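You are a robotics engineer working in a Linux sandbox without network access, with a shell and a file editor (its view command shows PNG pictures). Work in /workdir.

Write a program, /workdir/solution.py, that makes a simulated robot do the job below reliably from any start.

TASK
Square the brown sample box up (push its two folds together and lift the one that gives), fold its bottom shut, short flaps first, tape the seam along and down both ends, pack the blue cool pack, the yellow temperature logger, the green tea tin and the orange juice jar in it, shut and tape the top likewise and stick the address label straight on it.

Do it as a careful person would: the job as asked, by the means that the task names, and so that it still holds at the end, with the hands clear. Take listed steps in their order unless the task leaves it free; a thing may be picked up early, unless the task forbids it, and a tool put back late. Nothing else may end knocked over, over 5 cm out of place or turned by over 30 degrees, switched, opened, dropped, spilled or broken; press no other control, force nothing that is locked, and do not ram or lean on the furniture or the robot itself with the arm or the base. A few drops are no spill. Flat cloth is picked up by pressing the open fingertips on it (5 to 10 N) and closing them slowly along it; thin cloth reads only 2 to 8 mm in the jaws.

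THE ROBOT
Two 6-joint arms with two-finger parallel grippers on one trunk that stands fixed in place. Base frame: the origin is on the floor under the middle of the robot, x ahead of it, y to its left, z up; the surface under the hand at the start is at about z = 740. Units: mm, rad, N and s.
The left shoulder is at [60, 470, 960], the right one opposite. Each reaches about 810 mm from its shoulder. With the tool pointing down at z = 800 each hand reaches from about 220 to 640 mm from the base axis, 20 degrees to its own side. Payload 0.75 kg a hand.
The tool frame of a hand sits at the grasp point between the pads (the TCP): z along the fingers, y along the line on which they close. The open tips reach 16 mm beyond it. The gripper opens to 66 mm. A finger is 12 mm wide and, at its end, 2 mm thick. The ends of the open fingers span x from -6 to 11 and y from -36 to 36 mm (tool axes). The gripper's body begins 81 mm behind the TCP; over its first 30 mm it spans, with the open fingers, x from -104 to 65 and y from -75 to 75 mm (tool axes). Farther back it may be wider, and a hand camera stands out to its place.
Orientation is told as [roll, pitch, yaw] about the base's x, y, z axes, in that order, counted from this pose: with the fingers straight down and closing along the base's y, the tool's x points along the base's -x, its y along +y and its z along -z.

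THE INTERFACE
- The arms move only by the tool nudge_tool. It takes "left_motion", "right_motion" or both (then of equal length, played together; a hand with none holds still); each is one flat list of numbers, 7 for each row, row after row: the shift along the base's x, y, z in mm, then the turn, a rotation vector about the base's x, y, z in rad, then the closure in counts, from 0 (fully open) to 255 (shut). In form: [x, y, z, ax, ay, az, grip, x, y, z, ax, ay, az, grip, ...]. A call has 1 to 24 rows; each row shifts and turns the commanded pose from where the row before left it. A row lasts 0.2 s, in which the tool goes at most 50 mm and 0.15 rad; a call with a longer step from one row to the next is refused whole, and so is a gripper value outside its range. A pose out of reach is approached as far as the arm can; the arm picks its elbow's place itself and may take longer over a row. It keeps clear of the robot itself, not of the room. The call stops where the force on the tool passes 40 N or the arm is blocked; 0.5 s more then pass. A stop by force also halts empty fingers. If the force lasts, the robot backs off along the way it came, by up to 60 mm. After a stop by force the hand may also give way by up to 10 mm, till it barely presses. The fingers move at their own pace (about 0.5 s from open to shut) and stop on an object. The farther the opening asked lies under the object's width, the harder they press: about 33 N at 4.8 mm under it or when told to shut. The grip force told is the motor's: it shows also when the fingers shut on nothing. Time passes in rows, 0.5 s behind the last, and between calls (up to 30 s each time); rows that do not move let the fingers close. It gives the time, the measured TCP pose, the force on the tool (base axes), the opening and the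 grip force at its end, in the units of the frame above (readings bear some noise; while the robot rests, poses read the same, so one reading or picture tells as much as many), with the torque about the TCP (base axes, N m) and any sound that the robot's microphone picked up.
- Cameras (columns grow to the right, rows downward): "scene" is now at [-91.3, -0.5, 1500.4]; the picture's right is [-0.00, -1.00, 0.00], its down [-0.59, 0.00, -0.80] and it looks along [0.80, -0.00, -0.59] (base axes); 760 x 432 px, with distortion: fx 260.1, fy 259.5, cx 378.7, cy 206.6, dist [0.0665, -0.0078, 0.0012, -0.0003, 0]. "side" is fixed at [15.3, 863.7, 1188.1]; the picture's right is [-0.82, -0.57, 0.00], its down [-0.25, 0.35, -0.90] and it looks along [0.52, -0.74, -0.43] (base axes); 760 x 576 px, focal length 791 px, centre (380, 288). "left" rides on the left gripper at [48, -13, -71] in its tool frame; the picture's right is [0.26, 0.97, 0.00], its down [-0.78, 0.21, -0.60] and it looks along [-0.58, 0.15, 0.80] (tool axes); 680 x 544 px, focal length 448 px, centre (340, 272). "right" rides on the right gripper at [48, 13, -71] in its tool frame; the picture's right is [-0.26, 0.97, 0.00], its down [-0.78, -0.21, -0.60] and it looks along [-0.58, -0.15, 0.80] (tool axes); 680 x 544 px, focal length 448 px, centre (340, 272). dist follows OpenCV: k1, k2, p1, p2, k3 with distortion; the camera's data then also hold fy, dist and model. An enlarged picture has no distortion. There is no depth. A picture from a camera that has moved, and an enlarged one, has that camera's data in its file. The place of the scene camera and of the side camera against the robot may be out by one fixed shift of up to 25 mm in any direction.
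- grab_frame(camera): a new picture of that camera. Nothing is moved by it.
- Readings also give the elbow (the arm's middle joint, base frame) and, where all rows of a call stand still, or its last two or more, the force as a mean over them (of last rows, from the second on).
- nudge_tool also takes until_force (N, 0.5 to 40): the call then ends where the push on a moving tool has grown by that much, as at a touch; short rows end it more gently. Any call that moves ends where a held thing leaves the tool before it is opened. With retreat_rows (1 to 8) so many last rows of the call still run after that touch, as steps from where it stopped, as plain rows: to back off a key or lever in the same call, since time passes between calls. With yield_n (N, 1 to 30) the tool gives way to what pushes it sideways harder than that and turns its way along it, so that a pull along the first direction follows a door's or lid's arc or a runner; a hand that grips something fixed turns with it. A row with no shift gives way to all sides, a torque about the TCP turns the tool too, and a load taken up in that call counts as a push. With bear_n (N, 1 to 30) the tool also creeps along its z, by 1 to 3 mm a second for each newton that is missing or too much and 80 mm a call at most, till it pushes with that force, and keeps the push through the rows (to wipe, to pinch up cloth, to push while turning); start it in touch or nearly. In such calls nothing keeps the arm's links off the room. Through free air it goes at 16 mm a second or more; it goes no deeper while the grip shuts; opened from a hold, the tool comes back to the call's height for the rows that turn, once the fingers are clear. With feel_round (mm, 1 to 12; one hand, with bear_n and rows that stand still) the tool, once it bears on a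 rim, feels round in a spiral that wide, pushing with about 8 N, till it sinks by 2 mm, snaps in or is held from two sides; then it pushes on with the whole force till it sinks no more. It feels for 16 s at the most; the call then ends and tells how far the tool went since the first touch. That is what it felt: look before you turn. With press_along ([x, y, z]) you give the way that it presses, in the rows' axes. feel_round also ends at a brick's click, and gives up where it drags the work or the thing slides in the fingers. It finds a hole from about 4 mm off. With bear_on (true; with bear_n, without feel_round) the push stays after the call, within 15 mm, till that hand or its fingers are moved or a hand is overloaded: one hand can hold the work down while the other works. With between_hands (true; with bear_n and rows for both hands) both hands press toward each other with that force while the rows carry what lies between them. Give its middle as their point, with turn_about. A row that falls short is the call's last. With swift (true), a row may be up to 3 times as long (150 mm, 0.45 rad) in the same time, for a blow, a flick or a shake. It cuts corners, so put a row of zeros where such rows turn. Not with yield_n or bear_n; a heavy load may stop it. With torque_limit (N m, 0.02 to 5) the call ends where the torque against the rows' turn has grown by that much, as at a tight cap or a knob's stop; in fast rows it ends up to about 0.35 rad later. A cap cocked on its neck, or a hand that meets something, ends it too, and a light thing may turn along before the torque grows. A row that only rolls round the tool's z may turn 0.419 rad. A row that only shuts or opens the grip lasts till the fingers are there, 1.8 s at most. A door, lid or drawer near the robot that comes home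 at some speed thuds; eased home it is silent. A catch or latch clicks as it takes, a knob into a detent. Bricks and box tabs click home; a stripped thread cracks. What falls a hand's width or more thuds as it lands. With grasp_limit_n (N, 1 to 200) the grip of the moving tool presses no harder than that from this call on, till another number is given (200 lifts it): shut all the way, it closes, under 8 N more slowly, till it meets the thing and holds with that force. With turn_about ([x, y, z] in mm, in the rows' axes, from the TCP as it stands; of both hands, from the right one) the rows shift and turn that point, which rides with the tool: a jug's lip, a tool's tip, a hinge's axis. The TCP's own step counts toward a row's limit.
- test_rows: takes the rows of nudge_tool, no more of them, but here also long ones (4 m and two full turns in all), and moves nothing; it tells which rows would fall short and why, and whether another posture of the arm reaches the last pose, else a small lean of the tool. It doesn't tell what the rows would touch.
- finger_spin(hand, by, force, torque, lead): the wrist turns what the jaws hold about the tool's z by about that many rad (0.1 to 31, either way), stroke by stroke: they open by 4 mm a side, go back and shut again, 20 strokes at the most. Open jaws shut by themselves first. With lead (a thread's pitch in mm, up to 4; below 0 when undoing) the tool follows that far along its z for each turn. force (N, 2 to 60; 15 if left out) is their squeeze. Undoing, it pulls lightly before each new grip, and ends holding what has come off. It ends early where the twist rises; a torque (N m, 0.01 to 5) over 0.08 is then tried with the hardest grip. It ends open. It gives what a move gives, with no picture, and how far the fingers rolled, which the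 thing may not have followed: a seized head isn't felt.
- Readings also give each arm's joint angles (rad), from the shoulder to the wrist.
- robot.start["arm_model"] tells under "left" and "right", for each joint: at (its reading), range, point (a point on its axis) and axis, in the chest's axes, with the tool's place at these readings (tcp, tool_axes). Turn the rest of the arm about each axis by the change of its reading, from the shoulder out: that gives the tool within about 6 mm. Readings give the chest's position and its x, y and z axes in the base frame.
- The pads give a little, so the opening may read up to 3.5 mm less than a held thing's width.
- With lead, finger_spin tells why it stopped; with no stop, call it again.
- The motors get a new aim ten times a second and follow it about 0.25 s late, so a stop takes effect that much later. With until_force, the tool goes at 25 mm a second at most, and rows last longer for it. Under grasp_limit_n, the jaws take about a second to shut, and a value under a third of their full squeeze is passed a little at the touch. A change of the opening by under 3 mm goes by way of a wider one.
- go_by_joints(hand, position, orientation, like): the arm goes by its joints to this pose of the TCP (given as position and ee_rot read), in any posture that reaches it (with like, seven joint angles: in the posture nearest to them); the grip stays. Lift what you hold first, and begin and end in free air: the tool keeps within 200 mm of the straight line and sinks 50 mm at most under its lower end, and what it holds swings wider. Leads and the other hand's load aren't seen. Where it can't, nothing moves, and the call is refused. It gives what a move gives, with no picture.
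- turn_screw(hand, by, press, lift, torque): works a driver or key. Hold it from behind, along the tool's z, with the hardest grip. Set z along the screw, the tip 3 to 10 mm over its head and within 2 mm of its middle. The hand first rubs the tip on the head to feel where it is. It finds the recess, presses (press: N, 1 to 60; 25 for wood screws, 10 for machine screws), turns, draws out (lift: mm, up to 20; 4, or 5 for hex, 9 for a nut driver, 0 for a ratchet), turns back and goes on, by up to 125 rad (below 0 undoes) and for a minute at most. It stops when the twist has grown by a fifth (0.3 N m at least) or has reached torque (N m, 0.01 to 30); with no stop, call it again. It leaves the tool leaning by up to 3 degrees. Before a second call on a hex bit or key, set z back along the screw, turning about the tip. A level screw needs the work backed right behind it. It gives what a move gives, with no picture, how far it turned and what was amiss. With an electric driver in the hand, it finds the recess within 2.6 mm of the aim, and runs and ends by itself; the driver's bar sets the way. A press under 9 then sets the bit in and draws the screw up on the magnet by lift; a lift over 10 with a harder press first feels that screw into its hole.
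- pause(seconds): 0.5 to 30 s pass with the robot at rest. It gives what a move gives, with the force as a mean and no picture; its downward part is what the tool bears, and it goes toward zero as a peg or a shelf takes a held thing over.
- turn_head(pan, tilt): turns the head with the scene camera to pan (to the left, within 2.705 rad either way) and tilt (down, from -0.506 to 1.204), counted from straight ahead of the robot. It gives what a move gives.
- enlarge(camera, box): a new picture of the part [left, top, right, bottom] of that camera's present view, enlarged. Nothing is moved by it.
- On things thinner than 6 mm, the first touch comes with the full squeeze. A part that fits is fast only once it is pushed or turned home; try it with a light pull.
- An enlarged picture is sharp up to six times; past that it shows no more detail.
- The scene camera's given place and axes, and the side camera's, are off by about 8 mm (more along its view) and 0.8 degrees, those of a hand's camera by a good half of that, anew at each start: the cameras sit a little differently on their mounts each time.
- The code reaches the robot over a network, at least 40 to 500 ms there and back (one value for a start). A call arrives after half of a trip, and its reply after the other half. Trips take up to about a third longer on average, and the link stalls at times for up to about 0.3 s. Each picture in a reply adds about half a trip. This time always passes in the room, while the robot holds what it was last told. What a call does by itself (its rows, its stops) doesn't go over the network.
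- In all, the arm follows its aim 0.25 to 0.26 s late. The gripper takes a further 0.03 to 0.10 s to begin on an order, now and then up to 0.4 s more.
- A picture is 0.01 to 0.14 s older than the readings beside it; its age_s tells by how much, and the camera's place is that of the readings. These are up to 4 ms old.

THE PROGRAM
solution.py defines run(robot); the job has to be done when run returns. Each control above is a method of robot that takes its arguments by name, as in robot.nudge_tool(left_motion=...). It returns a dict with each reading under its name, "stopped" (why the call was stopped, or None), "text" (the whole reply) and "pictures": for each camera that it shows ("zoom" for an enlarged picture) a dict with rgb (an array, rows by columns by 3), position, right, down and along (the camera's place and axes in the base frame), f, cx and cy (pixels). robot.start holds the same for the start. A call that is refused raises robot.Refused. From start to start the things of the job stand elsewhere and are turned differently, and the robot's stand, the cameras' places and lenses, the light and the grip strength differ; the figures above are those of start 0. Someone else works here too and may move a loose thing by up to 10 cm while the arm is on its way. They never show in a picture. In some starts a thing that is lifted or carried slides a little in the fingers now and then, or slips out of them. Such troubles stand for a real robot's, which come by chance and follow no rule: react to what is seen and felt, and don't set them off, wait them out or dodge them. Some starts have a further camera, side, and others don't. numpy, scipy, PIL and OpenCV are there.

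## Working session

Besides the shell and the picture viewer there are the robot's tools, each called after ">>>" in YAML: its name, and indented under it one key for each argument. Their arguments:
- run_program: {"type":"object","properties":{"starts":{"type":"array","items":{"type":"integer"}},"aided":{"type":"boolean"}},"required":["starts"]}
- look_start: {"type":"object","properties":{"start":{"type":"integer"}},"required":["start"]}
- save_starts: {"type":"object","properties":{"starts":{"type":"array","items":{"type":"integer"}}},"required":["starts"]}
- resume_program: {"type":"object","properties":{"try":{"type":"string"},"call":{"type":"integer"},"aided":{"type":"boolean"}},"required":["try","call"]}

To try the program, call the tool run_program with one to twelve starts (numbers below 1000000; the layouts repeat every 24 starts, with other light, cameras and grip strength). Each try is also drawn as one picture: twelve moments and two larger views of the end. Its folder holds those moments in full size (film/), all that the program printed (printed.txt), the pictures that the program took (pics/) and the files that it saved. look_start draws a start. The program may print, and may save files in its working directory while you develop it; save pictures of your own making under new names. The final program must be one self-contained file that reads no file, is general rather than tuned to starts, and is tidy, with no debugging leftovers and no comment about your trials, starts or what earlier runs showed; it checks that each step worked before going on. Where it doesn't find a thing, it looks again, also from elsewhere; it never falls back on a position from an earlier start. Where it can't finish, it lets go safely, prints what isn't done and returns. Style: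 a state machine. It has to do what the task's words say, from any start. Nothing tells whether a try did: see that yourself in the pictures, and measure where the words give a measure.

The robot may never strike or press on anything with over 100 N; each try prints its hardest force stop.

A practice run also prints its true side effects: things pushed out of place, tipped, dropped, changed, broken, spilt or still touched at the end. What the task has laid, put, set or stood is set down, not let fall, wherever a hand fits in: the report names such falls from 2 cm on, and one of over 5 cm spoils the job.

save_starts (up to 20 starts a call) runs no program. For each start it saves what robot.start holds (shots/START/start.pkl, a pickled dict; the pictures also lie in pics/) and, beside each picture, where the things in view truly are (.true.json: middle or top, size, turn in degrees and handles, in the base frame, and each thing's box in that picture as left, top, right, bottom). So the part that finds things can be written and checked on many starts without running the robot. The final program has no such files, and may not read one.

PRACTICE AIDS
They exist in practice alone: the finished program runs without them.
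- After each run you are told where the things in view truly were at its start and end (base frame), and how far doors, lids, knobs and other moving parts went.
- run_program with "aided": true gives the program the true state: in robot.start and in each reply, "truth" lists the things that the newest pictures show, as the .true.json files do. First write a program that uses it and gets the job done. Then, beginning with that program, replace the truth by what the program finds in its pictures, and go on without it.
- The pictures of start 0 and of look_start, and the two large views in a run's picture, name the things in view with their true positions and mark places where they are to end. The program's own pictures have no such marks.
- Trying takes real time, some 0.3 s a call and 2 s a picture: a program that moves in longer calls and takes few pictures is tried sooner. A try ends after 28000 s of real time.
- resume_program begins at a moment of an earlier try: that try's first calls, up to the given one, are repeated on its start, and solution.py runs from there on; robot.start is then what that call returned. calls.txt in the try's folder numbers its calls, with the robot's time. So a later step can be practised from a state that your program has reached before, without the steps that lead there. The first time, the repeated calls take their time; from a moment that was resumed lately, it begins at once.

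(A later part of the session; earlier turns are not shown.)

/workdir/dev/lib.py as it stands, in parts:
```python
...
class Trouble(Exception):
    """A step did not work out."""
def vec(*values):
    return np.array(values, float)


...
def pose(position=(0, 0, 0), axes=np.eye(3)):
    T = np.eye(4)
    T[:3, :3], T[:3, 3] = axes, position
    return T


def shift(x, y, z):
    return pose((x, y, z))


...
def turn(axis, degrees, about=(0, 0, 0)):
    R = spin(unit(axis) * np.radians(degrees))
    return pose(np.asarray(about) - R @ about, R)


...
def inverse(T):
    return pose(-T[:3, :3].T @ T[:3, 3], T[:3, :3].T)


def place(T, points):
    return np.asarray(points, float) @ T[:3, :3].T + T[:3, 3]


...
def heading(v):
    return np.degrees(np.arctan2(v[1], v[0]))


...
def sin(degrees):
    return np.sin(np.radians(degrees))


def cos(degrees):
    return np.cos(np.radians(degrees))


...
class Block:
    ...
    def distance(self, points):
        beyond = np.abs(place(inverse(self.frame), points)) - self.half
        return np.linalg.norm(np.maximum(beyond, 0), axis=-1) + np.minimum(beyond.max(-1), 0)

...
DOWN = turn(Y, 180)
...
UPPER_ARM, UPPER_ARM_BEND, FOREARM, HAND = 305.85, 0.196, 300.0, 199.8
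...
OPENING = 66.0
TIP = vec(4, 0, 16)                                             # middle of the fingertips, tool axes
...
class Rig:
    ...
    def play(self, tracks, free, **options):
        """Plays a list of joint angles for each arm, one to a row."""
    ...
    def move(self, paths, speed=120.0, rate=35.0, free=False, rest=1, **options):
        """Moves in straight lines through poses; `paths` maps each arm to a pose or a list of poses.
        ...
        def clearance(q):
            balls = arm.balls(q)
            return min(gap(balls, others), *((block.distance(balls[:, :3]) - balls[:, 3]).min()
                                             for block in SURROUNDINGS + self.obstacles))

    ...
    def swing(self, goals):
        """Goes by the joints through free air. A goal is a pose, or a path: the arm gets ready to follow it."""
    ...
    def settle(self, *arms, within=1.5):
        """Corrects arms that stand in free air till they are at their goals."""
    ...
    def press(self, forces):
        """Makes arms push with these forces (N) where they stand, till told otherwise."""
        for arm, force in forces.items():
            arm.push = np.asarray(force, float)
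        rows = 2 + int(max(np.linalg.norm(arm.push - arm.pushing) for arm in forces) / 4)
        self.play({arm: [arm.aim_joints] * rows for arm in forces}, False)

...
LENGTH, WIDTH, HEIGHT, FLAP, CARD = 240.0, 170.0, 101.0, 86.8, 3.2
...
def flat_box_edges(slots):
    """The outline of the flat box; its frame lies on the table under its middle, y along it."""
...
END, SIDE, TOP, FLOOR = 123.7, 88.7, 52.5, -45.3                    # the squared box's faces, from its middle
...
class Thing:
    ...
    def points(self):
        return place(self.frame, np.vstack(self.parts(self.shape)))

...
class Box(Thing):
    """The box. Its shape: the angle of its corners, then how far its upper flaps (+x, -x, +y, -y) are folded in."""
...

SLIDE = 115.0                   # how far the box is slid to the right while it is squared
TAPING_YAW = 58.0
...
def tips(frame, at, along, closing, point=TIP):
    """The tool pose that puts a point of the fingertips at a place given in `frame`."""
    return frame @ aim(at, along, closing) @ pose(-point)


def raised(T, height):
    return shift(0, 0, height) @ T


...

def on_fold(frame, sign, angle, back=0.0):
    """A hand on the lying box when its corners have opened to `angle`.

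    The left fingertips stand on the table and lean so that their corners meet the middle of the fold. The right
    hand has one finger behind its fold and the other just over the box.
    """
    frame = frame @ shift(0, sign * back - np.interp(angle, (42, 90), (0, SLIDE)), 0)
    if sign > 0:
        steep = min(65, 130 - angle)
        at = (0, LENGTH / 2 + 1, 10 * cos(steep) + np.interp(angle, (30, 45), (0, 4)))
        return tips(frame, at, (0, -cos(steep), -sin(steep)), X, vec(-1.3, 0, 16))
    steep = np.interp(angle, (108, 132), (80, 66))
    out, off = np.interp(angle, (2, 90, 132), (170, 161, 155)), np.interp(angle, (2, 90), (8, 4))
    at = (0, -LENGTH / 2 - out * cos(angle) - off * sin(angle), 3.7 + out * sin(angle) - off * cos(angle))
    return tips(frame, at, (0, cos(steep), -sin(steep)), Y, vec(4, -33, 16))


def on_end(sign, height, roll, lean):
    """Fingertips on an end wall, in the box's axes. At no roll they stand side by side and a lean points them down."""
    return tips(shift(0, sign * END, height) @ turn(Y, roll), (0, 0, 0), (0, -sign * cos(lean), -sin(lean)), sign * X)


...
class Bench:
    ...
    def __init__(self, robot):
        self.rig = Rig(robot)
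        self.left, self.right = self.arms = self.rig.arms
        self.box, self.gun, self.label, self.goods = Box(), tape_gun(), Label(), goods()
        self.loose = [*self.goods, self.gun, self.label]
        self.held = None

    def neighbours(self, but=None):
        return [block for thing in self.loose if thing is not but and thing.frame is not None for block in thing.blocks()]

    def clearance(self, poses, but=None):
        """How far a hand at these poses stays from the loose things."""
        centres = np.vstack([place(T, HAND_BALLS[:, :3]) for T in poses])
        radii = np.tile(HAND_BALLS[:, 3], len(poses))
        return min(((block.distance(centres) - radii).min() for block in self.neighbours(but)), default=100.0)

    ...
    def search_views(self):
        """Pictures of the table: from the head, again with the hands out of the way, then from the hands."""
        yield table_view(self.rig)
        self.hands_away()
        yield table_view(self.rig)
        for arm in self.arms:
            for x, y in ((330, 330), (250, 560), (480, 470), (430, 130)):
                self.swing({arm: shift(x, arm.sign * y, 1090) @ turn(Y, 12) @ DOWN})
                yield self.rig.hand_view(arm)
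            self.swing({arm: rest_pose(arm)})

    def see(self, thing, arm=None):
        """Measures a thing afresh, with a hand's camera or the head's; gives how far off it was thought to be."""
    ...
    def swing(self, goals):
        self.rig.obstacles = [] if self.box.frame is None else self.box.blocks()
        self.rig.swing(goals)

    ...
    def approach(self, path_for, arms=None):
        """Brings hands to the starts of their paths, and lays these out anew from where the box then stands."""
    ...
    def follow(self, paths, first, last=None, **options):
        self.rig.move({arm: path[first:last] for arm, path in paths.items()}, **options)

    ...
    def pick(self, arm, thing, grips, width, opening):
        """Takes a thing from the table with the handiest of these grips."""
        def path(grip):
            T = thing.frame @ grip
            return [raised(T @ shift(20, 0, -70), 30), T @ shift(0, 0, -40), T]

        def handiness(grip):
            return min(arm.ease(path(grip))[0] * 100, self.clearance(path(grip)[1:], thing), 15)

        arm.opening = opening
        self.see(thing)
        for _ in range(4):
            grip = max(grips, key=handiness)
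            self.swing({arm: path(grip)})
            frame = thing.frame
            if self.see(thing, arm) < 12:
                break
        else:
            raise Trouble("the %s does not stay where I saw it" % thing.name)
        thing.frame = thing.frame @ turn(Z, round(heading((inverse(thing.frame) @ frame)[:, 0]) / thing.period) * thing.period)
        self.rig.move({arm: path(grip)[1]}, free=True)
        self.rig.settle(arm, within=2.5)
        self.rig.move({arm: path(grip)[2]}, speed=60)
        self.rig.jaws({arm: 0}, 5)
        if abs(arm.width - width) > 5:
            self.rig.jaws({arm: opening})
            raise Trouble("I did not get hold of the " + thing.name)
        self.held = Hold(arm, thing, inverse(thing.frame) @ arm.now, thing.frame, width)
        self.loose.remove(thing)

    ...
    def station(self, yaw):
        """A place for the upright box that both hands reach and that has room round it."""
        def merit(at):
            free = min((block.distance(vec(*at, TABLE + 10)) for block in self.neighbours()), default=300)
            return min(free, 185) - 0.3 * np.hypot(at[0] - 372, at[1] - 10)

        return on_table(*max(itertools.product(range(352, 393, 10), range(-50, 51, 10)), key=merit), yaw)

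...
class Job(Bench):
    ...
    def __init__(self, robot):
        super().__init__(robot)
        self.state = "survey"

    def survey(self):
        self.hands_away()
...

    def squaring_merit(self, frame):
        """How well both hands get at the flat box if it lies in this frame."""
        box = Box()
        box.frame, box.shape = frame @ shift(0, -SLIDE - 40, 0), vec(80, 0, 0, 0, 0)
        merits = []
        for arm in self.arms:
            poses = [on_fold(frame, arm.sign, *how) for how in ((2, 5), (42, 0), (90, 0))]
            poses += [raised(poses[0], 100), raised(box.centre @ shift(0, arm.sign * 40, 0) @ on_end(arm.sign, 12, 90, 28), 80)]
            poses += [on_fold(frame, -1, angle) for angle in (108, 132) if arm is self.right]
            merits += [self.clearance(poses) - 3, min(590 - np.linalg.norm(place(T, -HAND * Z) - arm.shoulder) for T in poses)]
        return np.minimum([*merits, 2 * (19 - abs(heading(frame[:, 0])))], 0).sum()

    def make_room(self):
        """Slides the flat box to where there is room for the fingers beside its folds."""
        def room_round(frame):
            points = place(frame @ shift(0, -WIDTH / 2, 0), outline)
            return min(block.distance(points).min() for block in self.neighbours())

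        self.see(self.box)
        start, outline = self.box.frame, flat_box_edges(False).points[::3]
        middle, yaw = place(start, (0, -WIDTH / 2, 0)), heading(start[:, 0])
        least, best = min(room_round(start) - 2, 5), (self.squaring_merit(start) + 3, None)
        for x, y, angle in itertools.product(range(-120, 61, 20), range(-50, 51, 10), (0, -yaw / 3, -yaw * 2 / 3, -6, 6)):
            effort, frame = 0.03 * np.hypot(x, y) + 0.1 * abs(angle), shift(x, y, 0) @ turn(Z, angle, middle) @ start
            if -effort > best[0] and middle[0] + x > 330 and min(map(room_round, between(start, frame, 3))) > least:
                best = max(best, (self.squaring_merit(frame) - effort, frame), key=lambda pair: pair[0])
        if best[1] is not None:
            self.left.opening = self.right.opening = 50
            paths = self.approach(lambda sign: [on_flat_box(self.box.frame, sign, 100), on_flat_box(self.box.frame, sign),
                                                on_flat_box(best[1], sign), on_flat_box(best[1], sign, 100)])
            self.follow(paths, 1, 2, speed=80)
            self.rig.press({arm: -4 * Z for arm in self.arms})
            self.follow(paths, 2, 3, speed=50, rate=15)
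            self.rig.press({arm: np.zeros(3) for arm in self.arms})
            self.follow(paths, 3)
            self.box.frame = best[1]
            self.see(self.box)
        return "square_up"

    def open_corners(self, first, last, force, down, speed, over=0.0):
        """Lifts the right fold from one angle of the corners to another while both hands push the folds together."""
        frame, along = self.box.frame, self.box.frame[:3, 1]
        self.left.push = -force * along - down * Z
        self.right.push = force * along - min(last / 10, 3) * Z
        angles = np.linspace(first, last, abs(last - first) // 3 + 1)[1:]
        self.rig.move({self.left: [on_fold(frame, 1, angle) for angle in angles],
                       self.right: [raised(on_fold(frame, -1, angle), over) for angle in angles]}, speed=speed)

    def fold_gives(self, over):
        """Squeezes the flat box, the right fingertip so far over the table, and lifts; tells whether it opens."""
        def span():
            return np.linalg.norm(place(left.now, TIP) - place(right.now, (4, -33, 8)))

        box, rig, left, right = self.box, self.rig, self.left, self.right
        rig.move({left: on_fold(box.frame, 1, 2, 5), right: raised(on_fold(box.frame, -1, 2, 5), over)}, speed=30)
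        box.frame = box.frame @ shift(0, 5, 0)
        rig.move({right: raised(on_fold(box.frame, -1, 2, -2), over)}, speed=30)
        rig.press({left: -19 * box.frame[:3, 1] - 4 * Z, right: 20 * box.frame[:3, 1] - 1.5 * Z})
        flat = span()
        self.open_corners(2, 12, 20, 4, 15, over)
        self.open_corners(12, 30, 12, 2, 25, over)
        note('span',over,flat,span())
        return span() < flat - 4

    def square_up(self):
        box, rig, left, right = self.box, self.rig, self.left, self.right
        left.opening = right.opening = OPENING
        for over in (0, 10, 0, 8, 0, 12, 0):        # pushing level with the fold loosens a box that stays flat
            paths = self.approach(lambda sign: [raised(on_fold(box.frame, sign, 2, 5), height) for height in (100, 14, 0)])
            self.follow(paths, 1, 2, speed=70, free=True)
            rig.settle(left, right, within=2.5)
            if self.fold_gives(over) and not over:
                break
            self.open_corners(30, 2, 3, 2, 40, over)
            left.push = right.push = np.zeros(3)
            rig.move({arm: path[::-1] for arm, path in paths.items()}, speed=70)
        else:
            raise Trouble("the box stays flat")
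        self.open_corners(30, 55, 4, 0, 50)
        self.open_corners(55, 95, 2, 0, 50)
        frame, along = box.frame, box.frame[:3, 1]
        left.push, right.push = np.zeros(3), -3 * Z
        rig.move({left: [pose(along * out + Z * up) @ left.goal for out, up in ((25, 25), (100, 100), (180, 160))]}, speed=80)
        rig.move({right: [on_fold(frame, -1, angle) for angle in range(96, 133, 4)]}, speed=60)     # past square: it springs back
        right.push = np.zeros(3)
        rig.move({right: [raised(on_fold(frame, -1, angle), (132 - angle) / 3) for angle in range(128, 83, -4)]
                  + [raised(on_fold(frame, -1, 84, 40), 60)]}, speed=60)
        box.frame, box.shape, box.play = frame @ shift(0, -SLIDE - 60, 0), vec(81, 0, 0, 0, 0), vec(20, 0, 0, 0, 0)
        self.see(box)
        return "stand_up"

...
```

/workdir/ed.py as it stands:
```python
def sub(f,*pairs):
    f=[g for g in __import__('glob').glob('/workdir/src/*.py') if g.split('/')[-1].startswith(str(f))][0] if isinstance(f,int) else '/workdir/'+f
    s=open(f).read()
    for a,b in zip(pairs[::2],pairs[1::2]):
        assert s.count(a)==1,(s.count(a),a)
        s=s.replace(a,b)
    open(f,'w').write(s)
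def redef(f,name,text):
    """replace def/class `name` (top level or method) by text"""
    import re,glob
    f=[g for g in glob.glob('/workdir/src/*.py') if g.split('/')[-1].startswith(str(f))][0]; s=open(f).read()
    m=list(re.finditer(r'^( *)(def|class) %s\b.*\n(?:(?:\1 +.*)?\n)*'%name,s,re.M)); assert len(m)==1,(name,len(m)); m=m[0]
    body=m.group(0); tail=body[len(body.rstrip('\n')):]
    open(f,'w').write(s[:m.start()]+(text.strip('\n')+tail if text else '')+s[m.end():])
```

View /workdir/v/m.png

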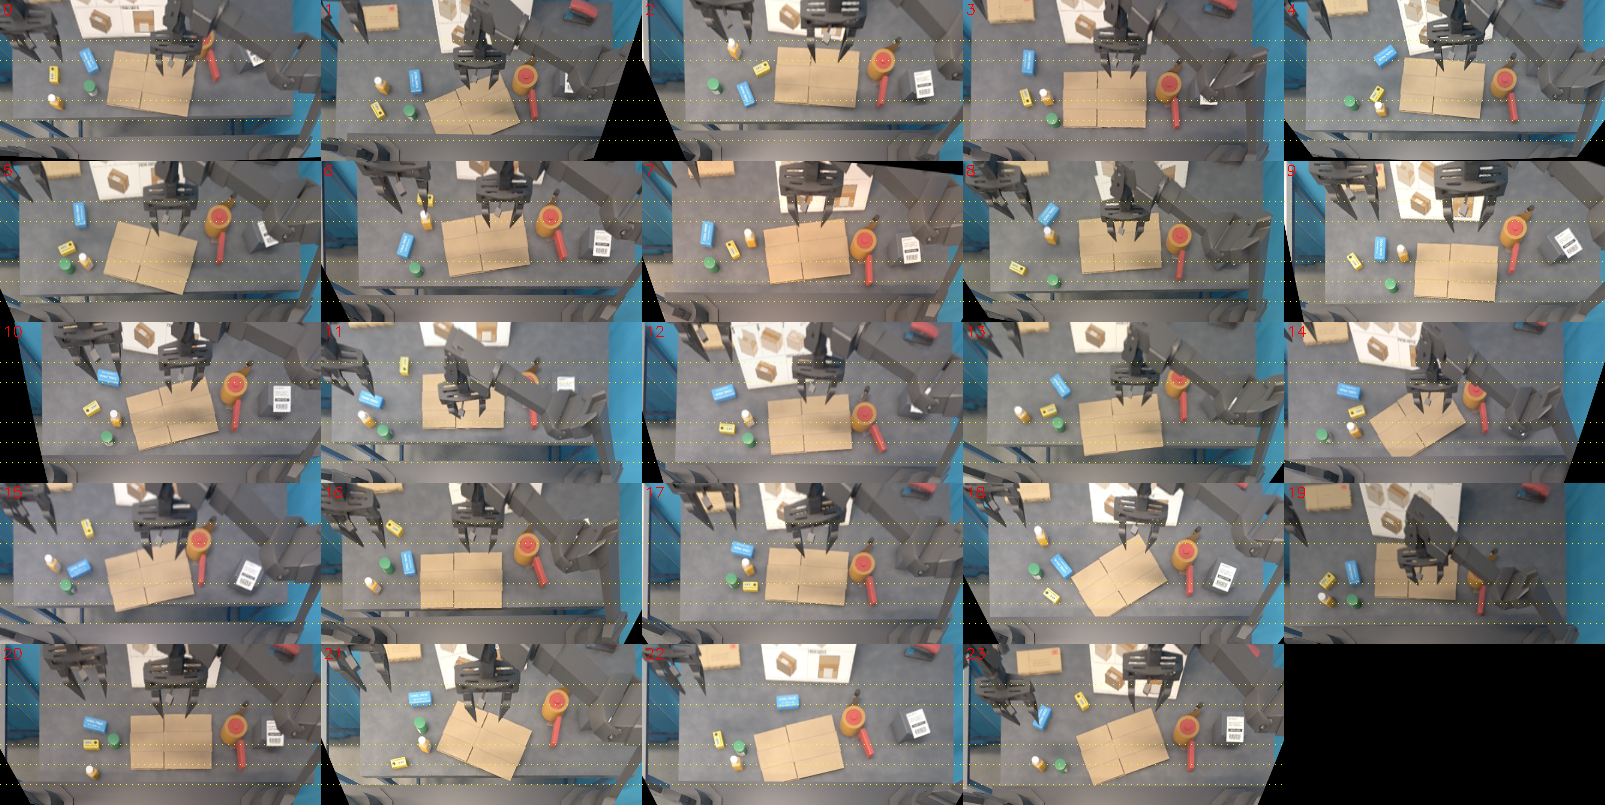

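```bash
cd /workdir && cat > /tmp/e.py <<'E'
import sys; sys.path.insert(0,'/workdir')
from ed import *
redef(55,'on_fold','''
def on_fold(frame, sign, angle, back=0.0):
    """A hand on the lying box when its corners have opened to `angle`.

    The left fingertips stand on the table and lean so that their corners meet the middle of the fold. The right
    hand has one finger behind its fold and the other just over the box.
    """
    frame = frame @ shift(0, sign * back, 0)
    if sign < 0:
        return on_right_wall(frame, angle, np.interp(angle, (2, 90, 132), (170, 161, 155)), np.interp(angle, (108, 132), (80, 66)))
    steep = min(65, 130 - angle)
    at = (0, LENGTH / 2 + 1, 10 * cos(steep) + np.interp(angle, (30, 45), (0, 4)))
    return tips(frame, at, (0, -cos(steep), -sin(steep)), X, vec(-1.3, 0, 16))


def on_right_wall(frame, angle, out=155.0, steep=66.0):
    off = np.interp(angle, (2, 90), (8, 4))
    at = (0, -LENGTH / 2 - out * cos(angle) - off * sin(angle), 3.7 + out * sin(angle) - off * cos(angle))
    return tips(frame, at, (0, cos(steep), -sin(steep)), Y, vec(4, -33, 16))
''')
redef(60,'squaring_merit','''
    def squaring_merit(self, frame):
        """How well both hands get at the flat box if it lies in this frame."""
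        box = Box()
        box.frame, box.shape = frame @ shift(0, -SLIDE, 0), vec(86, 0, 0, 0, 0)
        merits = [2 * (19 - abs(heading(frame[:, 0])))]
        for arm in self.arms:
            poses = [on_fold(frame, arm.sign, 2, 5), on_fold(frame, arm.sign, 42), on_fold(box.frame, arm.sign, 90)]
            poses += [raised(poses[0], 100), raised(box.centre @ shift(0, arm.sign * 40, 0) @ on_end(arm.sign, 12, 90, 28), 80)]
            poses += [on_fold(box.frame, -1, angle) for angle in (108, 132) if arm is self.right]
            merits += [self.clearance(poses) - 3, poses[0][0, 3] - self.table_edge - 60,
                       min(590 - np.linalg.norm(place(T, -HAND * Z) - arm.shoulder) for T in poses)]
        return np.minimum(merits, 0).sum()
''')
redef(60,'open_corners','''
    def open_corners(self, angle, force, down, speed, over=0.0, slide=0.0):
        """Lifts the right fold till the corners stand at this angle, while both hands push the folds together."""
        box, along = self.box, self.box.frame[:3, 1]
        self.left.push = -force * along - down * Z
        self.right.push = force * along - min(angle / 10, 3) * Z
        count = int(abs(angle - box.shape[0]) / 3) + 1
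        stops = [(box.frame @ shift(0, -way, 0), corner) for way, corner in np.linspace((0, box.shape[0]), (slide, angle), count + 1)[1:]]
        self.rig.move({arm: [raised(on_fold(frame, arm.sign, corner), over * (arm is self.right)) for frame, corner in stops]
                       for arm in self.arms}, speed=speed)
        box.frame, box.shape[0] = stops[-1]
''')
redef(60,'fold_gives','''
    def take_folds(self, over=0.0):
        """Sets the fingertips against both folds of the lying box, the right one so much higher."""
        box = self.box
        back = 5 + box.shape[0] / 6
        paths = self.approach(lambda sign: [raised(on_fold(box.frame, sign, box.shape[0], back), height) for height in (100, 14, 0)])
        self.follow(paths, 1, 2, speed=70, free=True)
        self.rig.settle(*self.arms, within=2.5)
        self.rig.move({arm: raised(path[2], over * (arm is self.right)) for arm, path in paths.items()}, speed=30)
        box.frame = box.frame @ shift(0, back, 0)
        self.rig.move({self.right: raised(on_fold(box.frame, -1, box.shape[0], -2), over)}, speed=30)
        return paths

    def open_flat_box(self):
        """Squeezes the flat box and lifts its right fold, till that gives."""
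        def span():
            return np.linalg.norm(place(left.now, TIP) - place(right.now, (4, -33, 8)))

        box, left, right = self.box, self.left, self.right
        for over in (0, 10, 0, 8, 0, 12, 0):        # pushing level with the fold loosens a box that stays flat
            paths = self.take_folds(over)
            self.rig.press({left: -19 * box.frame[:3, 1] - 4 * Z, right: 20 * box.frame[:3, 1] - 1.5 * Z})
            flat = span()
            self.open_corners(12, 20, 4, 15, over)
            self.open_corners(30, 12, 2, 25, over)
            if span() < flat - 4 and not over:
                return
            self.open_corners(2, 3, 2, 40, over)
            left.push = right.push = np.zeros(3)
            self.rig.move({arm: path[::-1] for arm, path in paths.items()}, speed=70)
        raise Trouble("the box stays flat")
''')
redef(60,'square_up','''
    def square_up(self):
        box, rig, left, right = self.box, self.rig, self.left, self.right
        left.opening = right.opening = OPENING
        if box.shape[0] < 20:
            box.shape[0] = 2
            self.open_flat_box()
        else:
            self.take_folds()
        box.play[0] = 20
        self.open_corners(max(45, box.shape[0]), 4, 0, 50)
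        self.open_corners(95, 2.5, 0, 50, slide=max(place(inverse(self.site), box.frame[:3, 3])[1], 0))
        left.push, right.push = np.zeros(3), -3 * Z
        rig.move({left: [pose(box.frame[:3, 1:3] @ way) @ left.goal for way in ((25, 25), (100, 100), (180, 160))]}, speed=80)
        rig.move({right: [on_fold(box.frame, -1, angle) for angle in range(96, 137, 4)]}, speed=60)     # past square: it springs back
        right.push = np.zeros(3)
        rig.move({right: [on_right_wall(box.frame, angle) for angle in range(130, 75, -3)]}, speed=45)
        rig.move({right: [raised(on_right_wall(box.frame @ shift(0, -25, 0), 76), height) for height in (10, 70)]})
        box.shape[0] = 85
        self.see(box)
        if box.shape[0] < 73:
            raise Trouble("the box sprang back to %.0f degrees" % box.shape[0])
        return "stand_up"
''')
sub(60,'''            self.box.frame = best[1]
            self.see(self.box)
''','''            self.box.frame = best[1]
            self.see(self.box)
        self.site = self.box.frame @ shift(0, -SLIDE, 0)
''','''        self.state = "survey"
''','''        self.state = "survey"
        self.site = None            # where the box is to lie once it is square
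''','''        self.held = None

    def neigh''','''        self.held = None
        self.table_edge = 0.0       # the table reaches at least as near as this

    def neigh''','''                self.see(thing)
        return "make_room"''','''                self.see(thing)
        self.table_edge = min(self.box.points()[:, 0].min() + 15, *(thing.points()[:, 0].min() for thing in self.loose))
        return "make_room"''',
'middle[0] + x > 330 and','place(frame, outline)[:, 0].min() > min(190, self.table_edge - 20) and',
'''            points = place(frame @ shift(0, -WIDTH / 2, 0), outline)
            return min(block.distance(points).min() for''','''            return min(block.distance(place(frame, outline)).min() for''',
'flat_box_edges(False).points[::3]','flat_box_edges(False).points[::3] - WIDTH / 2 * Y',
'''            return min(free, 185) - 0.3 * np.hypot(at[0] - 372, at[1] - 10)''','''            return min(free, 185) + min(at[0] - self.table_edge - SIDE, 0) - 0.3 * np.hypot(at[0] - 376, at[1] - 10)''',
'range(352, 393, 10)','range(356, 397, 10)',
'''            for x, y in ((330, 330), (250, 560), (480, 470), (430, 130)):
                self.swing({arm: shift(x, arm.sign * y, 1090) @ turn(Y, 12) @ DOWN})''','''            for x, y in ((330, 330), (290, 580), (440, 470), (380, 170)):
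                self.swing({arm: shift(x, arm.sign * y, 1060) @ DOWN})''')
sub(55,'SLIDE = 115.0 ','SLIDE = 135.0 ')
E
python3 /tmp/e.py && ./b dev/job.py && cat dryall && cat dry.py && time ./dryall
```

```text
#!/bin/bash
cd /workdir; export OMP_NUM_THREADS=1 OPENBLAS_NUM_THREADS=1; for i in ${@:-$(seq 0 23)}; do echo $i; done | xargs -P2 -I{} sh -c 'o=$(./dry.py {}); echo {} jumps $(echo "$o" | grep -c JUMP) $(echo "$o" | grep -v JUMP | cut -c1-330)' | sort -n
#!/usr/bin/env python3
"""dry.py START [checkpoint-tag]: runs solution.py (dev build) on a purely kinematic stand-in, to catch slips and reach problems."""
import sys,os,pickle,glob,json,runpy,numpy as np
from scipy.spatial.transform import Rotation
D='/tmp/dry/'+sys.argv[1]; os.makedirs(D,exist_ok=True); os.chdir(D)
G={'__name__':'sol'}; exec(compile(open('/workdir/solution.py').read(),'/workdir/solution.py','exec'),G)
st=int(sys.argv[1]); tag=sys.argv[2] if len(sys.argv)>2 else None
class Fake:
    class Refused(Exception): pass
    floor={}
    def __init__(s):
        s.start=pickle.load(open(f'/workdir/shots/{st%24}/start.pkl','rb')); s.r=dict(s.start); s.A={h:G['Arm'](h,s.start) for h in('left','right')}; s.c={h:a.command for h,a in s.A.items()}
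        s.truth=[t for f in glob.glob(f'/workdir/shots/{st%24}/pics/*.true.json') for t in json.load(open(f))['things']]; s.start['truth']=s.truth
    def rep(s,p={}): return dict(s.r,pictures=p,text='time',stopped=None,truth=s.truth)
    def nudge_tool(s,**k):
        for h,a in s.A.items():
            if h+'_motion' not in k: continue
            if 'rig' in globals(): b=getattr(rig,h); a.pushing,a.load,a.push_point=b.pushing,b.load,b.push_point
            rows=np.reshape(k[h+'_motion'],(-1,7)); assert len(rows)<=24; n=len(rows); q0=a.ideal_joints(s.c[h],a.joints)
            for w in rows:
                assert np.linalg.norm(w[:3])<=50 and np.linalg.norm(w[3:6])<=.15
                s.c[h]=G['stepped'](s.c[h],w[:6]); q=a.ideal_joints(s.c[h],q0)
                if abs(q-q0).max()>.45: print('JUMP',G['STATE'].get('state'),h,q0,q)
                q0=q; q=q+a.sag(q); a.joints=np.clip(a.joints,q-G['DEAD_BAND'],q+G['DEAD_BAND'])
            T=a.ideal_pose(a.joints); s.r[h+'_position']=list(T[:3,3]); s.r[h+'_ee_rot']=list(Rotation.from_matrix((T@G['DOWN'])[:3,:3]).as_euler('xyz')); s.r[h+'_joint angles']=list(np.insert(a.joints,2,0)); s.r[h+'_grip_width']=max(66*(1-w[6]/255),s.floor.get(h,0))
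        s.r['time_s']+=n*.2+.8; return s.rep()
    def go_by_joints(s,hand,position,orientation,like):
        if os.environ.get('J'): print('JOINTS',G['STATE'].get('state'),hand,np.round(s.A[hand].joints,2).tolist(),np.round(np.delete(like,2),2).tolist(),np.round(position),np.round(orientation,3).tolist())
        s.c[hand]=G['pose'](position,Rotation.from_euler('xyz',orientation).as_matrix())@G['DOWN']; s.A[hand].joints=np.delete(like,2); return s.nudge_tool(**{hand+'_motion':[0]*6+[255*(1-s.r[hand+'_grip_width']/66)]})
    def grab_frame(s,camera): return s.rep({camera:s.start['pictures'][camera]})
    def enlarge(s,camera,box): return s.rep({'zoom':s.start['pictures'][camera]})
    def __getattr__(s,n): return lambda **k:s.rep()
r=Fake(); G['keep']=lambda*a:0; G['mark']=lambda rig,tag,/,**k:print('mark',tag,rig.n,round(rig.t)); G['tr']=lambda*a:0
if os.environ.get('Q','1')=='1': G['show']=lambda*a:0
rig=G['restore'](r); S=G['STATE']
T=G['TRUTH']; flat=G['on_table'](*T['left wall']['centre'][:2],T['inside']['yaw']+90)@G['shift'](0,-120,0)
G['calibrate']=lambda *a:flat; G['spot_flat_box']=lambda *a:flat
if tag:
    if ':' in tag: d=[d for d in G['snaps'](glob.glob('/workdir/runs/%s_start%d/snaps.pkl'%(tag.split(':')[0],st))[0]) if d['n']<=int(tag.split(':')[1])][-1]; print('snapshot at call',d['n'])
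    else: d=[d for f in sorted(glob.glob('/workdir/cache/*_*_*.pkl'),key=os.path.getmtime) for d in [pickle.load(open(f,'rb'))] if d['tag']==tag][-1]; d['state']['tag']=tag
    G['apply_snap'](rig,d); tag=S.get('tag')
    for a,x in zip(rig.arms,d['arms']): a.__dict__.update(x); a.bias[:]=0; a.restart(); r.c[a.side]=a.command; r.A[a.side].joints=a.joints
    r.nudge_tool(left_motion=[0]*7,right_motion=[0]*7)
G['DRY']=True
_room=G['room']; BAD=[]
def room(t):
    r=_room(t); t=np.atleast_2d(t)
    if r<0: BAD.append((round(r,2),t[0],t[len(t)//2],t[-1]))
    return r
G['room']=room
import traceback
def hook(t,e,tb): print('DRY FAIL',repr(e),[(f.name,f.lineno) for f in traceback.extract_tb(tb)[1:]],BAD[-1:] if 'reach' in str(e) else '')
sys.excepthook=hook
G['main'](rig,S,tag); print('dry ok',rig.n,'calls',round(rig.t),'s')
0 jumps 4 ended in done top call 397 dry ok 397 calls 717 s
1 jumps 7 ended in done top call 411 dry ok 411 calls 749 s
2 jumps 4 ended in done top call 392 dry ok 392 calls 710 s
3 jumps 4 ended in done top call 413 dry ok 413 calls 743 s
4 jumps 4 ended in pack top call 208 DRY FAIL Trouble('the left arm does not reach') [('main', 1828), ('pack', 1646), ('pick', 1818), ('pick', 1280), ('swing', 1221), ('swing', 432)] [(np.float64(-0.14), array([ 0.4, 0.7, 1.3, 3.1, -1.5, -0.1]), array([ 0.4, 0.7, 1.5, 3.1, -1.3, -0.1]), array([ 0.4, 0.7, 1.6, 3.1, -1.2, -0.1]))]
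5 jumps 4 ended in done top call 404 dry ok 404 calls 741 s
6 jumps 2 ended in take_gun bottom call 82 DRY FAIL Trouble('the right arm does not reach') [('main', 1828), ('take_gun', 1550), ('pick', 1818), ('pick', 1280), ('swing', 1221), ('swing', 432)] [(np.float64(-0.19), array([ 0.2, 0.5, 1.6, -3.1, -1.1, -0.1]), array([ 0.2, 0.5, 1.7, -3.1, -0.9, -0.1]), array([ 0.2, 0.6, 1.7, -3.1, -0.8, -0.1]))]
7 jumps 4 ended in done top call 409 dry ok 409 calls 738 s
8 jumps 4 ended in done top call 407 dry ok 407 calls 738 s
9 jumps 4 ended in done top call 410 dry ok 410 calls 744 s
10 jumps 4 ended in done top call 409 dry ok 409 calls 744 s
11 jumps 4 ended in done top call 398 dry ok 398 calls 719 s
12 jumps 2 ended in take_gun bottom call 94 DRY FAIL Trouble('the right arm does not reach') [('main', 1828), ('take_gun', 1550), ('pick', 1818), ('pick', 1280), ('swing', 1221), ('swing', 432)] [(np.float64(-0.19), array([ 0.3, 0.4, 1.7, -3.1, -1. , 0.2]), array([ 0.3, 0.4, 1.9, -3.1, -0.8, 0.2]), array([ 0.3, 0.5, 1.9, -3.1, -0.7, 0.2]))]
13 jumps 4 ended in done top call 400 dry ok 400 calls 728 s
14 jumps 4 ended in done top call 416 dry ok 416 calls 761 s
15 jumps 4 ended in done top call 392 dry ok 392 calls 721 s
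16 jumps 2 ended in take_gun bottom call 94 DRY FAIL Trouble('the right arm does not reach') [('main', 1828), ('take_gun', 1550), ('pick', 1818), ('pick', 1280), ('swing', 1221), ('swing', 432)] [(np.float64(-0.19), array([ 0.5, 0.5, 1.5, -3.1, -1.1, 0.1]), array([ 0.5, 0.5, 1.7, -3.1, -0.9, 0.1]), array([ 0.5, 0.6, 1.7, -3.1, -0.8, 0.1]))]
17 jumps 4 ended in done top call 410 dry ok 410 calls 747 s
18 jumps 4 ended in done top call 409 dry ok 409 calls 739 s
19 jumps 6 ended in done top call 406 dry ok 406 calls 743 s
20 jumps 2 ended in take_gun bottom call 94 DRY FAIL Trouble('the right arm does not reach') [('main', 1828), ('take_gun', 1550), ('pick', 1818), ('pick', 1280), ('swing', 1221), ('swing', 432)] [(np.float64(-0.19), array([ 0.2, 0.3, 1.9, -3.1, -1. , 0.2]), array([ 0.2, 0.3, 2. , -3.1, -0.8, 0.2]), array([ 0.2, 0.4, 2. , -3.1, -0.7, 0.2]))]
21 jumps 4 ended in done top call 412 dry ok 412 calls 745 s
22 jumps 2 ended in take_gun bottom call 94 DRY FAIL Trouble('the right arm does not reach') [('main', 1828), ('take_gun', 1550), ('pick', 1818), ('pick', 1280), ('swing', 1221), ('swing', 432)] [(np.float64(-0.19), array([ 0.5, 0.4, 1.6, -3.1, -1.1, 0.1]), array([ 0.5, 0.5, 1.8, -3.1, -0.9, 0.1]), array([ 0.5, 0.6, 1.8, -3.1, -0.8, 0.1]))]
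23 jumps 5 ended in pack top call 213 DRY FAIL Trouble('the left arm does not reach') [('main', 1828), ('pack', 1646), ('pick', 1818), ('pick', 1280), ('swing', 1221), ('swing', 432)] [(np.float64(-0.05), array([ 0.5, 1. , 0.8, 2.8, -1.3, -2. ]), array([ 0.5, 1.1, 0.7, 2.8, -1.2, -2. ]), array([ 0.5, 1.2, 0.5, 2.8, -1.2, -2. ]))]
real	1m52.299s
user	3m30.258s
sys	0m6.734s
```

>>> run_program:
  starts: [3,0,9]
  aided: true

```text
start 3: the program ran to its end; ended at 183 s after 96 calls; force stops 0; side effects: none; picture: runs/041_start3/film.png
truly, at the start (base frame, mm): brown sample box middle [415.0, 170.0, 742.0], turned -90.0 degrees; blue cool pack middle [585.0, 454.0, 752.0], turned 176.0 degrees; brown sample box inside top [370.0, 170.0, 828.0], turned -90.0 degrees; yellow temperature logger middle [416.0, 466.0, 750.0], turned -163.0 degrees; green tea tin middle [301.0, 328.0, 760.0], turned 100.0 degrees; orange juice jar middle [407.0, 358.0, 770.0], turned 14.0 degrees; address label middle [410.0, -390.0, 815.0], turned -90.0 degrees; brown sample box back bottom flap middle [321.0, 0.0, 752.0], turned to 0.0 degrees (shut 90.0, open 0.0); brown sample box back wall middle [415.0, 0.0, 752.0], turned to 178.0 degrees (shut 90.0, open 0.0); brown sample box back top flap middle [509.0, 0.0, 752.0], turned to 0.0 degrees (shut 90.0, open 0.0); brown sample box front bottom flap middle [321.0, 170.0, 742.0], turned to 0.0 degrees (shut 90.0, open 0.0); brown sample box left bottom flap middle [325.0, 205.0, 749.0], turned to 0.0 degrees (shut 90.0, open 0.0); brown sample box left wall middle [415.0, 205.0, 749.0], turned to 2.0 degrees (shut 90.0, open 0.0); red tape gun middle [424.0, -233.0, 769.0], turned 5.0 degrees; brown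 sample box front top flap middle [509.0, 170.0, 742.0], turned to 0.0 degrees (shut 90.0, open 0.0); brown sample box left top flap middle [505.0, 205.0, 749.0], turned to 0.0 degrees (shut 90.0, open 0.0)
truly, at the end (base frame, mm): brown sample box middle [353.0, 87.0, 742.0], turned -84.0 degrees; blue cool pack middle [585.0, 454.0, 752.0], turned 176.0 degrees; brown sample box inside top [308.0, 83.0, 828.0], turned -84.0 degrees; yellow temperature logger middle [416.0, 466.0, 750.0], turned -163.0 degrees; green tea tin middle [301.0, 328.0, 760.0], turned 100.0 degrees; orange juice jar middle [407.0, 358.0, 770.0], turned 14.0 degrees; address label middle [410.0, -390.0, 815.0], turned -90.0 degrees; label feeder middle [436.0, -390.0, 777.0], turned -90.0 degrees; red tape gun middle [424.0, -233.0, 769.0], turned 5.0 degrees
truly, parts that move: brown sample box back bottom flap turns from 90 (shut) to 0 (open) degrees: 0 at the start, 0 to 0 on the way, 0 at the end; brown sample box back wall turns from 90 (shut) to 0 (open) degrees: 178 at the start, 82.1 to 178 on the way, 149.4 at the end; brown sample box back top flap turns from 90 (shut) to 0 (open) degrees: 0 at the start, 0 to 0 on the way, 0 at the end; brown sample box front bottom flap turns from 90 (shut) to 0 (open) degrees: 0 at the start, 0 to 0.3 on the way, 0.3 at the end; brown sample box left bottom flap turns from 90 (shut) to 0 (open) degrees: 0 at the start, 0 to 0 on the way, 0 at the end; brown sample box left wall turns from 90 (shut) to 0 (open) degrees: 2 at the start, 2 to 97.9 on the way, 30.6 at the end; brown sample box front top flap turns from 90 (shut) to 0 (open) degrees: 0 at the start, 0 to 0.4 on the way, 0.4 at the end; brown sample box left top flap turns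 from 90 (shut) to 0 (open) degrees: 0 at the start, 0 to 0 on the way, 0 at the end
ended in square_up lying call 96
EXC Trouble('I cannot find the box') [('main', 1828), ('square_up', 1497), ('_s', 1798), ('see', 1210)]
real 133 cpu 16

start 0: the program ran to its end; ended at 145 s after 87 calls; force stops 0; side effects: none; picture: runs/041_start0/film.png
truly, at the start (base frame, mm): brown sample box middle [489.0, 138.0, 742.0], turned -100.0 degrees; blue cool pack middle [582.0, 355.0, 752.0], turned 25.0 degrees; brown sample box inside top [445.0, 146.0, 828.0], turned -100.0 degrees; yellow temperature logger middle [520.0, 529.0, 750.0], turned -2.0 degrees; green tea tin middle [444.0, 345.0, 760.0], turned -58.0 degrees; orange juice jar middle [375.0, 510.0, 770.0], turned 165.0 degrees; address label middle [561.0, -421.0, 815.0], turned -66.0 degrees; brown sample box back bottom flap middle [367.0, -13.0, 752.0], turned to 0.0 degrees (shut 90.0, open 0.0); brown sample box right bottom flap middle [364.0, -48.0, 745.0], turned to -0.0 degrees (shut 90.0, open 0.0); brown sample box back wall middle [459.0, -29.0, 752.0], turned to 178.0 degrees (shut 90.0, open 0.0); brown sample box back top flap middle [551.0, -45.0, 752.0], turned to 0.0 degrees (shut 90.0, open 0.0); brown sample box front bottom flap middle [396.0, 155.0, 742.0], turned to 0.0 degrees (shut 90.0, open 0.0); brown sample box left bottom flap middle [406.0, 189.0, 749.0], turned to 0.0 degrees (shut 90.0, open 0.0); brown sample box left wall middle [495.0, 173.0, 749.0], turned to 2.0 degrees (shut 90.0, open 0.0); brown sample box front top flap middle [581.0, 122.0, 742.0], turned to 0.0 degrees (shut 90.0, open 0.0); brown sample box left top flap middle [583.0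, 157.0, 749.0], turned to 0.0 degrees (shut 90.0, open 0.0)
truly, at the end (base frame, mm): brown sample box middle [476.0, 94.0, 742.0], turned -99.0 degrees; blue cool pack middle [582.0, 355.0, 752.0], turned 25.0 degrees; brown sample box inside top [432.0, 101.0, 828.0], turned -99.0 degrees; yellow temperature logger middle [520.0, 529.0, 750.0], turned -2.0 degrees; green tea tin middle [444.0, 345.0, 760.0], turned -58.0 degrees; orange juice jar middle [375.0, 510.0, 770.0], turned 165.0 degrees; address label middle [561.0, -421.0, 815.0], turned -66.0 degrees; label feeder middle [585.0, -411.0, 777.0], turned -66.0 degrees; brown sample box left bottom flap middle [394.0, 155.0, 787.0], turned to 0.0 degrees (shut 90.0, open 0.0)
truly, parts that move: brown sample box back bottom flap turns from 90 (shut) to 0 (open) degrees: 0 at the start, 0 to 0 on the way, 0 at the end; brown sample box right bottom flap turns from 90 (shut) to 0 (open) degrees: -0 at the start, -0 to -0 on the way, -0 at the end; brown sample box back wall turns from 90 (shut) to 0 (open) degrees: 178 at the start, 82.4 to 178 on the way, 150.7 at the end; brown sample box back top flap turns from 90 (shut) to 0 (open) degrees: 0 at the start, 0 to 0 on the way, 0 at the end; brown sample box front bottom flap turns from 90 (shut) to 0 (open) degrees: 0 at the start, 0 to 0.2 on the way, 0.2 at the end; brown sample box left bottom flap turns from 90 (shut) to 0 (open) degrees: 0 at the start, 0 to 0 on the way, 0 at the end; brown sample box left wall turns from 90 (shut) to 0 (open) degrees: 2 at the start, 2 to 97.6 on the way, 29.3 at the end; brown sample box front top flap turns from 90 (shut) to 0 (open) degrees: 0 at the start, 0 to 0.3 on the way, 0.3 at the end
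ended in square_up lying call 87
EXC Trouble('I cannot find the box') [('main', 1828), ('square_up', 1497), ('_s', 1798), ('see', 1210)]
real 109 cpu 12

start 9: the program ran to its end; ended at 191 s after 115 calls; force stops 0; side effects: none; picture: runs/041_start9/film.png
truly, at the start (base frame, mm): brown sample box middle [380.0, 17.0, 742.0], turned -94.0 degrees; blue cool pack middle [487.0, 307.0, 752.0], turned 177.0 degrees; brown sample box inside top [336.0, 20.0, 828.0], turned -94.0 degrees; yellow temperature logger middle [428.0, 439.0, 750.0], turned 36.0 degrees; green tea tin middle [298.0, 250.0, 760.0], turned 47.0 degrees; orange juice jar middle [451.0, 192.0, 770.0], turned 19.0 degrees; address label middle [454.0, -576.0, 815.0], turned -57.0 degrees; brown sample box back bottom flap middle [274.0, -146.0, 752.0], turned to 0.0 degrees (shut 90.0, open 0.0); brown sample box left wall middle [383.0, 52.0, 749.0], turned to 2.0 degrees (shut 90.0, open 0.0); brown sample box left bottom flap middle [293.0, 58.0, 749.0], turned to 0.0 degrees (shut 90.0, open 0.0); brown sample box back wall middle [368.0, -153.0, 752.0], turned to 178.0 degrees (shut 90.0, open 0.0); brown sample box front bottom flap middle [287.0, 24.0, 742.0], turned to 0.0 degrees (shut 90.0, open 0.0); brown sample box left top flap middle [472.0, 45.0, 749.0], turned to 0.0 degrees (shut 90.0, open 0.0); brown sample box front top flap middle [474.0, 10.0, 742.0], turned to 0.0 degrees (shut 90.0, open 0.0); brown sample box back top flap middle [461.0, -160.0, 752.0], turned to 0.0 degrees (shut 90.0, open 0.0)
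truly, at the end (base frame, mm): brown sample box middle [357.0, -40.0, 742.0], turned -91.0 degrees; blue cool pack middle [487.0, 307.0, 752.0], turned 177.0 degrees; brown sample box inside top [312.0, -39.0, 828.0], turned -91.0 degrees; yellow temperature logger middle [428.0, 439.0, 750.0], turned 36.0 degrees; green tea tin middle [298.0, 250.0, 760.0], turned 47.0 degrees; orange juice jar middle [451.0, 192.0, 770.0], turned 19.0 degrees; address label middle [454.0, -576.0, 815.0], turned -57.0 degrees; label feeder middle [476.0, -562.0, 777.0], turned -57.0 degrees; brown sample box right wall middle [354.0, -235.0, 784.0], turned to 29.2 degrees (shut 90.0, open 0.0); brown sample box right bottom flap middle [264.0, -234.0, 784.0], turned to 0.1 degrees (shut 90.0, open 0.0); brown sample box back wall middle [355.0, -188.0, 829.0], turned to 150.8 degrees (shut 90.0, open 0.0); brown sample box back bottom flap middle [261.0, -187.0, 829.0], turned to 0.0 degrees (shut 90.0, open 0.0); red tape gun middle [511.0, -348.0, 769.0], turned -11.0 degrees; brown sample box right top flap middle [444.0, -236.0, 783.0], turned to 0.0 degrees (shut 90.0, open 0.0); brown sample box back top flap middle [449.0, -190.0, 829.0], turned to 0.0 degrees (shut 90.0, open 0.0)
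truly, parts that move: brown sample box back bottom flap turns from 90 (shut) to 0 (open) degrees: 0 at the start, 0 to 0 on the way, 0 at the end; brown sample box left wall turns from 90 (shut) to 0 (open) degrees: 2 at the start, 2 to 98.1 on the way, 29.2 at the end; brown sample box left bottom flap turns from 90 (shut) to 0 (open) degrees: 0 at the start, 0 to 0 on the way, 0 at the end; brown sample box back wall turns from 90 (shut) to 0 (open) degrees: 178 at the start, 81.9 to 178 on the way, 150.8 at the end; brown sample box front bottom flap turns from 90 (shut) to 0 (open) degrees: 0 at the start, 0 to 0.3 on the way, 0.2 at the end; brown sample box left top flap turns from 90 (shut) to 0 (open) degrees: 0 at the start, 0 to 0 on the way, 0 at the end; brown sample box front top flap turns from 90 (shut) to 0 (open) degrees: 0 at the start, 0 to 0.2 on the way, 0.2 at the end; brown sample box back top flap turns from 90 (shut) to 0 (open) degrees: 0 at the start, 0 to 0 on the way, 0 at the end
ended in square_up lying call 115
EXC Trouble('I cannot find the box') [('main', 1828), ('square_up', 1497), ('_s', 1798), ('see', 1210)]
real 143 cpu 14
```

```bash
cd /workdir && ./tw 041_0 60 72; ./lg 041_0 62 70 b | cut -c1-220; cut -c1-200 runs/041_start9/notes.txt
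```

```text
60 nudge 96 bw=136 lw=44 |  box [487, 143, 743] yaw -99 tilt 1 
61 nudge 101 bw=82 lw=98 |  box [461, 4, 747] yaw -98 tilt 2 
62 nudge 105 bw=151 lw=29 |  box [476, 94, 742] yaw -99 tilt 0 
63 nudge 108 bw=151 lw=29 |  box [476, 94, 742] yaw -99 tilt 0 
64 nudge 113 bw=151 lw=29 |  box [476, 94, 742] yaw -99 tilt 0 
65 nudge 114 bw=151 lw=29 |  box [476, 94, 742] yaw -99 tilt 0 
66 enlar 0 bw=151 lw=29 rw=29 |  box [476, 94, 742] yaw -99 tilt 0 
67 enlar 0 bw=151 lw=29 |  box [476, 94, 742] yaw -99 tilt 0 
68 nudge 119  |  box [476, 94, 742] yaw -99 tilt 0 
69 enlar 0  |  box [476, 94, 742] yaw -99 tilt 0 
70 nudge 122 lw=29 |  box [476, 94, 742] yaw -99 tilt 0 
71 grab_ 0 lw=29 |  box [476, 94, 742] yaw -99 tilt 0 
72 nudge 125  |  box [476, 94, 742] yaw -99 tilt 0 
62 105 l tip [  0.8 304.5 164.7] off [ 0.9  0.3 -3.1] r[0.3 0.5 0.1] F[-0.2 -0.6 -3.4] w66 q4 1.41 | r tip [  2.6 -74.2 173.1] off [3.1 2.8 3.7] r[ 0.2 -0.5 -0.4] F[1.8 2.1 0.4] w66 q4 1.34
63 108 l tip [  1.4 305.2 166. ] off [ 1.6  0.9 -1.9] r[0.3 0.3 0. ] F[ 1.9 -1.4 -3.7] w66 q4 1.42 | r tip [  5.2  19.5 121.4] off [ 5.3 -0.2 -6.2] r[-0.6  0.3 -0.3] F[ -9.8 -10.8  -1. ] w66 q4 1.15
64 113 l tip [  1.8 305.6 167.5] off [ 2.   1.2 -0.3] r[0.3 0.1 0.1] F[ 2.2  0.2 -3.5] w66 q4 1.42 | r tip [   5.7 -128.   172.6] off [6.3 2.9 6.2] r[ 0.5 -0.5 -0.6] F[ 8.1  6.  -0.1] w66 q4 0.95
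65 114 l tip [  2.  305.7 168. ] off [2.2 1.3 0.2] r[0.3 0.  0. ] F[ 2.3 -0.1 -3. ] w66 q4 1.42 | r tip [   6.9 -155.6  242.1] off [7.  0.1 5.7] r[ 0.2 -0.3 -0.6] F[-0.7 -0.3 -4.6] w66 q4 1.14
68 119 l tip [-248.   447.9  314.9] off [-1.3 -0.3  0.9] r[-0.  -0.2  0.3] F[4.8 0.8 3. ] w66 q4 1.58 | r tip [ -84.1 -517.   321.3] off [1.5 1.  7.3] r[ 0.4 -0.8 -0.2] F[ 4.9 -0.1  2.5] w66 q4 1.63
70 122 l tip [-190.6  295.5  299.9] off [ 0.3 -0.  -4.1] r[0.1 0.4 0.2] F[-3.9  3.3 -2.9] w66 q4 1.52 | r tip [ -84.5 -517.   321.2] off [1.2 1.  7.2] r[ 0.4 -0.7 -0.2] F[ 4.4 -0.7  1.7] w66 q4 1.63
== survey lying call 0 t 0 cpu 1
gauge [-6.4  2.7  0.   0.   0.  -0.2]
== make_room lying call 46 t 65 cpu 8
  47 see box q 0.94 moved 0.8 [374.1  18.3] -4.0 [2. 0. 0. 0. 0.] br[-4.7 84.7  0.4] 
  49 see box q 0.94 moved 0.5 [374.3  17.9] -4.1 [2. 0. 0. 0. 0.] br[-4.7 85.1  0.7] ba[  5.3 -85.4   1.2] le[  2.3 120.2   0. ] bw=178 lw=2
    51 press l 4N off [-1.  -0.9  1. ] F [-3.2  3.3 14.5] r 4N off [-0.6  0.2  1.3] F [-0.9 -1.4 21. ]
    53 press l 0N off [1.4 1.4 0.9] F [ 2.4 -4.1 -1.4] r 0N off [1.6 2.4 3.1] F [ 4.3  4.  -1.5]
  55 see box q 0.72 moved 4.0 [353.5  11.7] -2.0 [2. 0. 0. 0. 0.] br[-4.7 83.4 -0.2] ba[  5.3 -85.8   2.6] le[  2.3 119.5  -1. ] bw=178 lw=2
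== square_up lying call 56 t 78 cpu 9
  58 see box q 0.96 moved 1.2 [354.   10.8] -2.4 [2. 0. 0. 0. 0.] br[-4.7 84.3  0.4] ba[  5.3 -84.9   2. ] le[  2.3 120.4  -0.3] bw=178 lw=2
    63 press l 19N off [ 4.4 -3.1  1.8] F [-1.2 22.6 10.4] r 20N off [ 0.8 -1.2  0.4] F [ -6.5 -25.    1.4]
  69 see box q 0.92 moved 2.5 [355.8  14.5] -2.2 [2. 0. 0. 0. 0.] br[-4.7 84.6  0.2] ba[  5.3 -85.6   1.3] le[  2.3 119.6  -0.6] bw=178 lw=2
    73 press l 19N off [ -5.6 -18.6   4.8] F [-3.9  4.1  2. ] r 20N off [-0.3 17.6  4.1] F [-1.8  0.1  0.2]
  79 see box q 0.88 moved 15.5 [354.   5.] -1.4 [2. 0. 0. 0. 0.] br[-4.7 84.2 -0.6] ba[  5.3 -85.9   2.1] le[  2.3 119.2  -0.9] bw=178 lw=2
  81 see box q 0.98 moved 0.7 [354.3   4.3] -1.5 [2. 0. 0. 0. 0.] br[-4.7 84.8 -0.3] ba[  5.3 -85.3   2. ] le[  2.3 119.8  -0.5] bw=178 lw=2
    85 press l 19N off [ 2.5 -2.1  0.8] F [-0.9 22.2  6.4] r 20N off [ 1.9 -0.2  0.1] F [ -5.5 -24.9   1.5]
```

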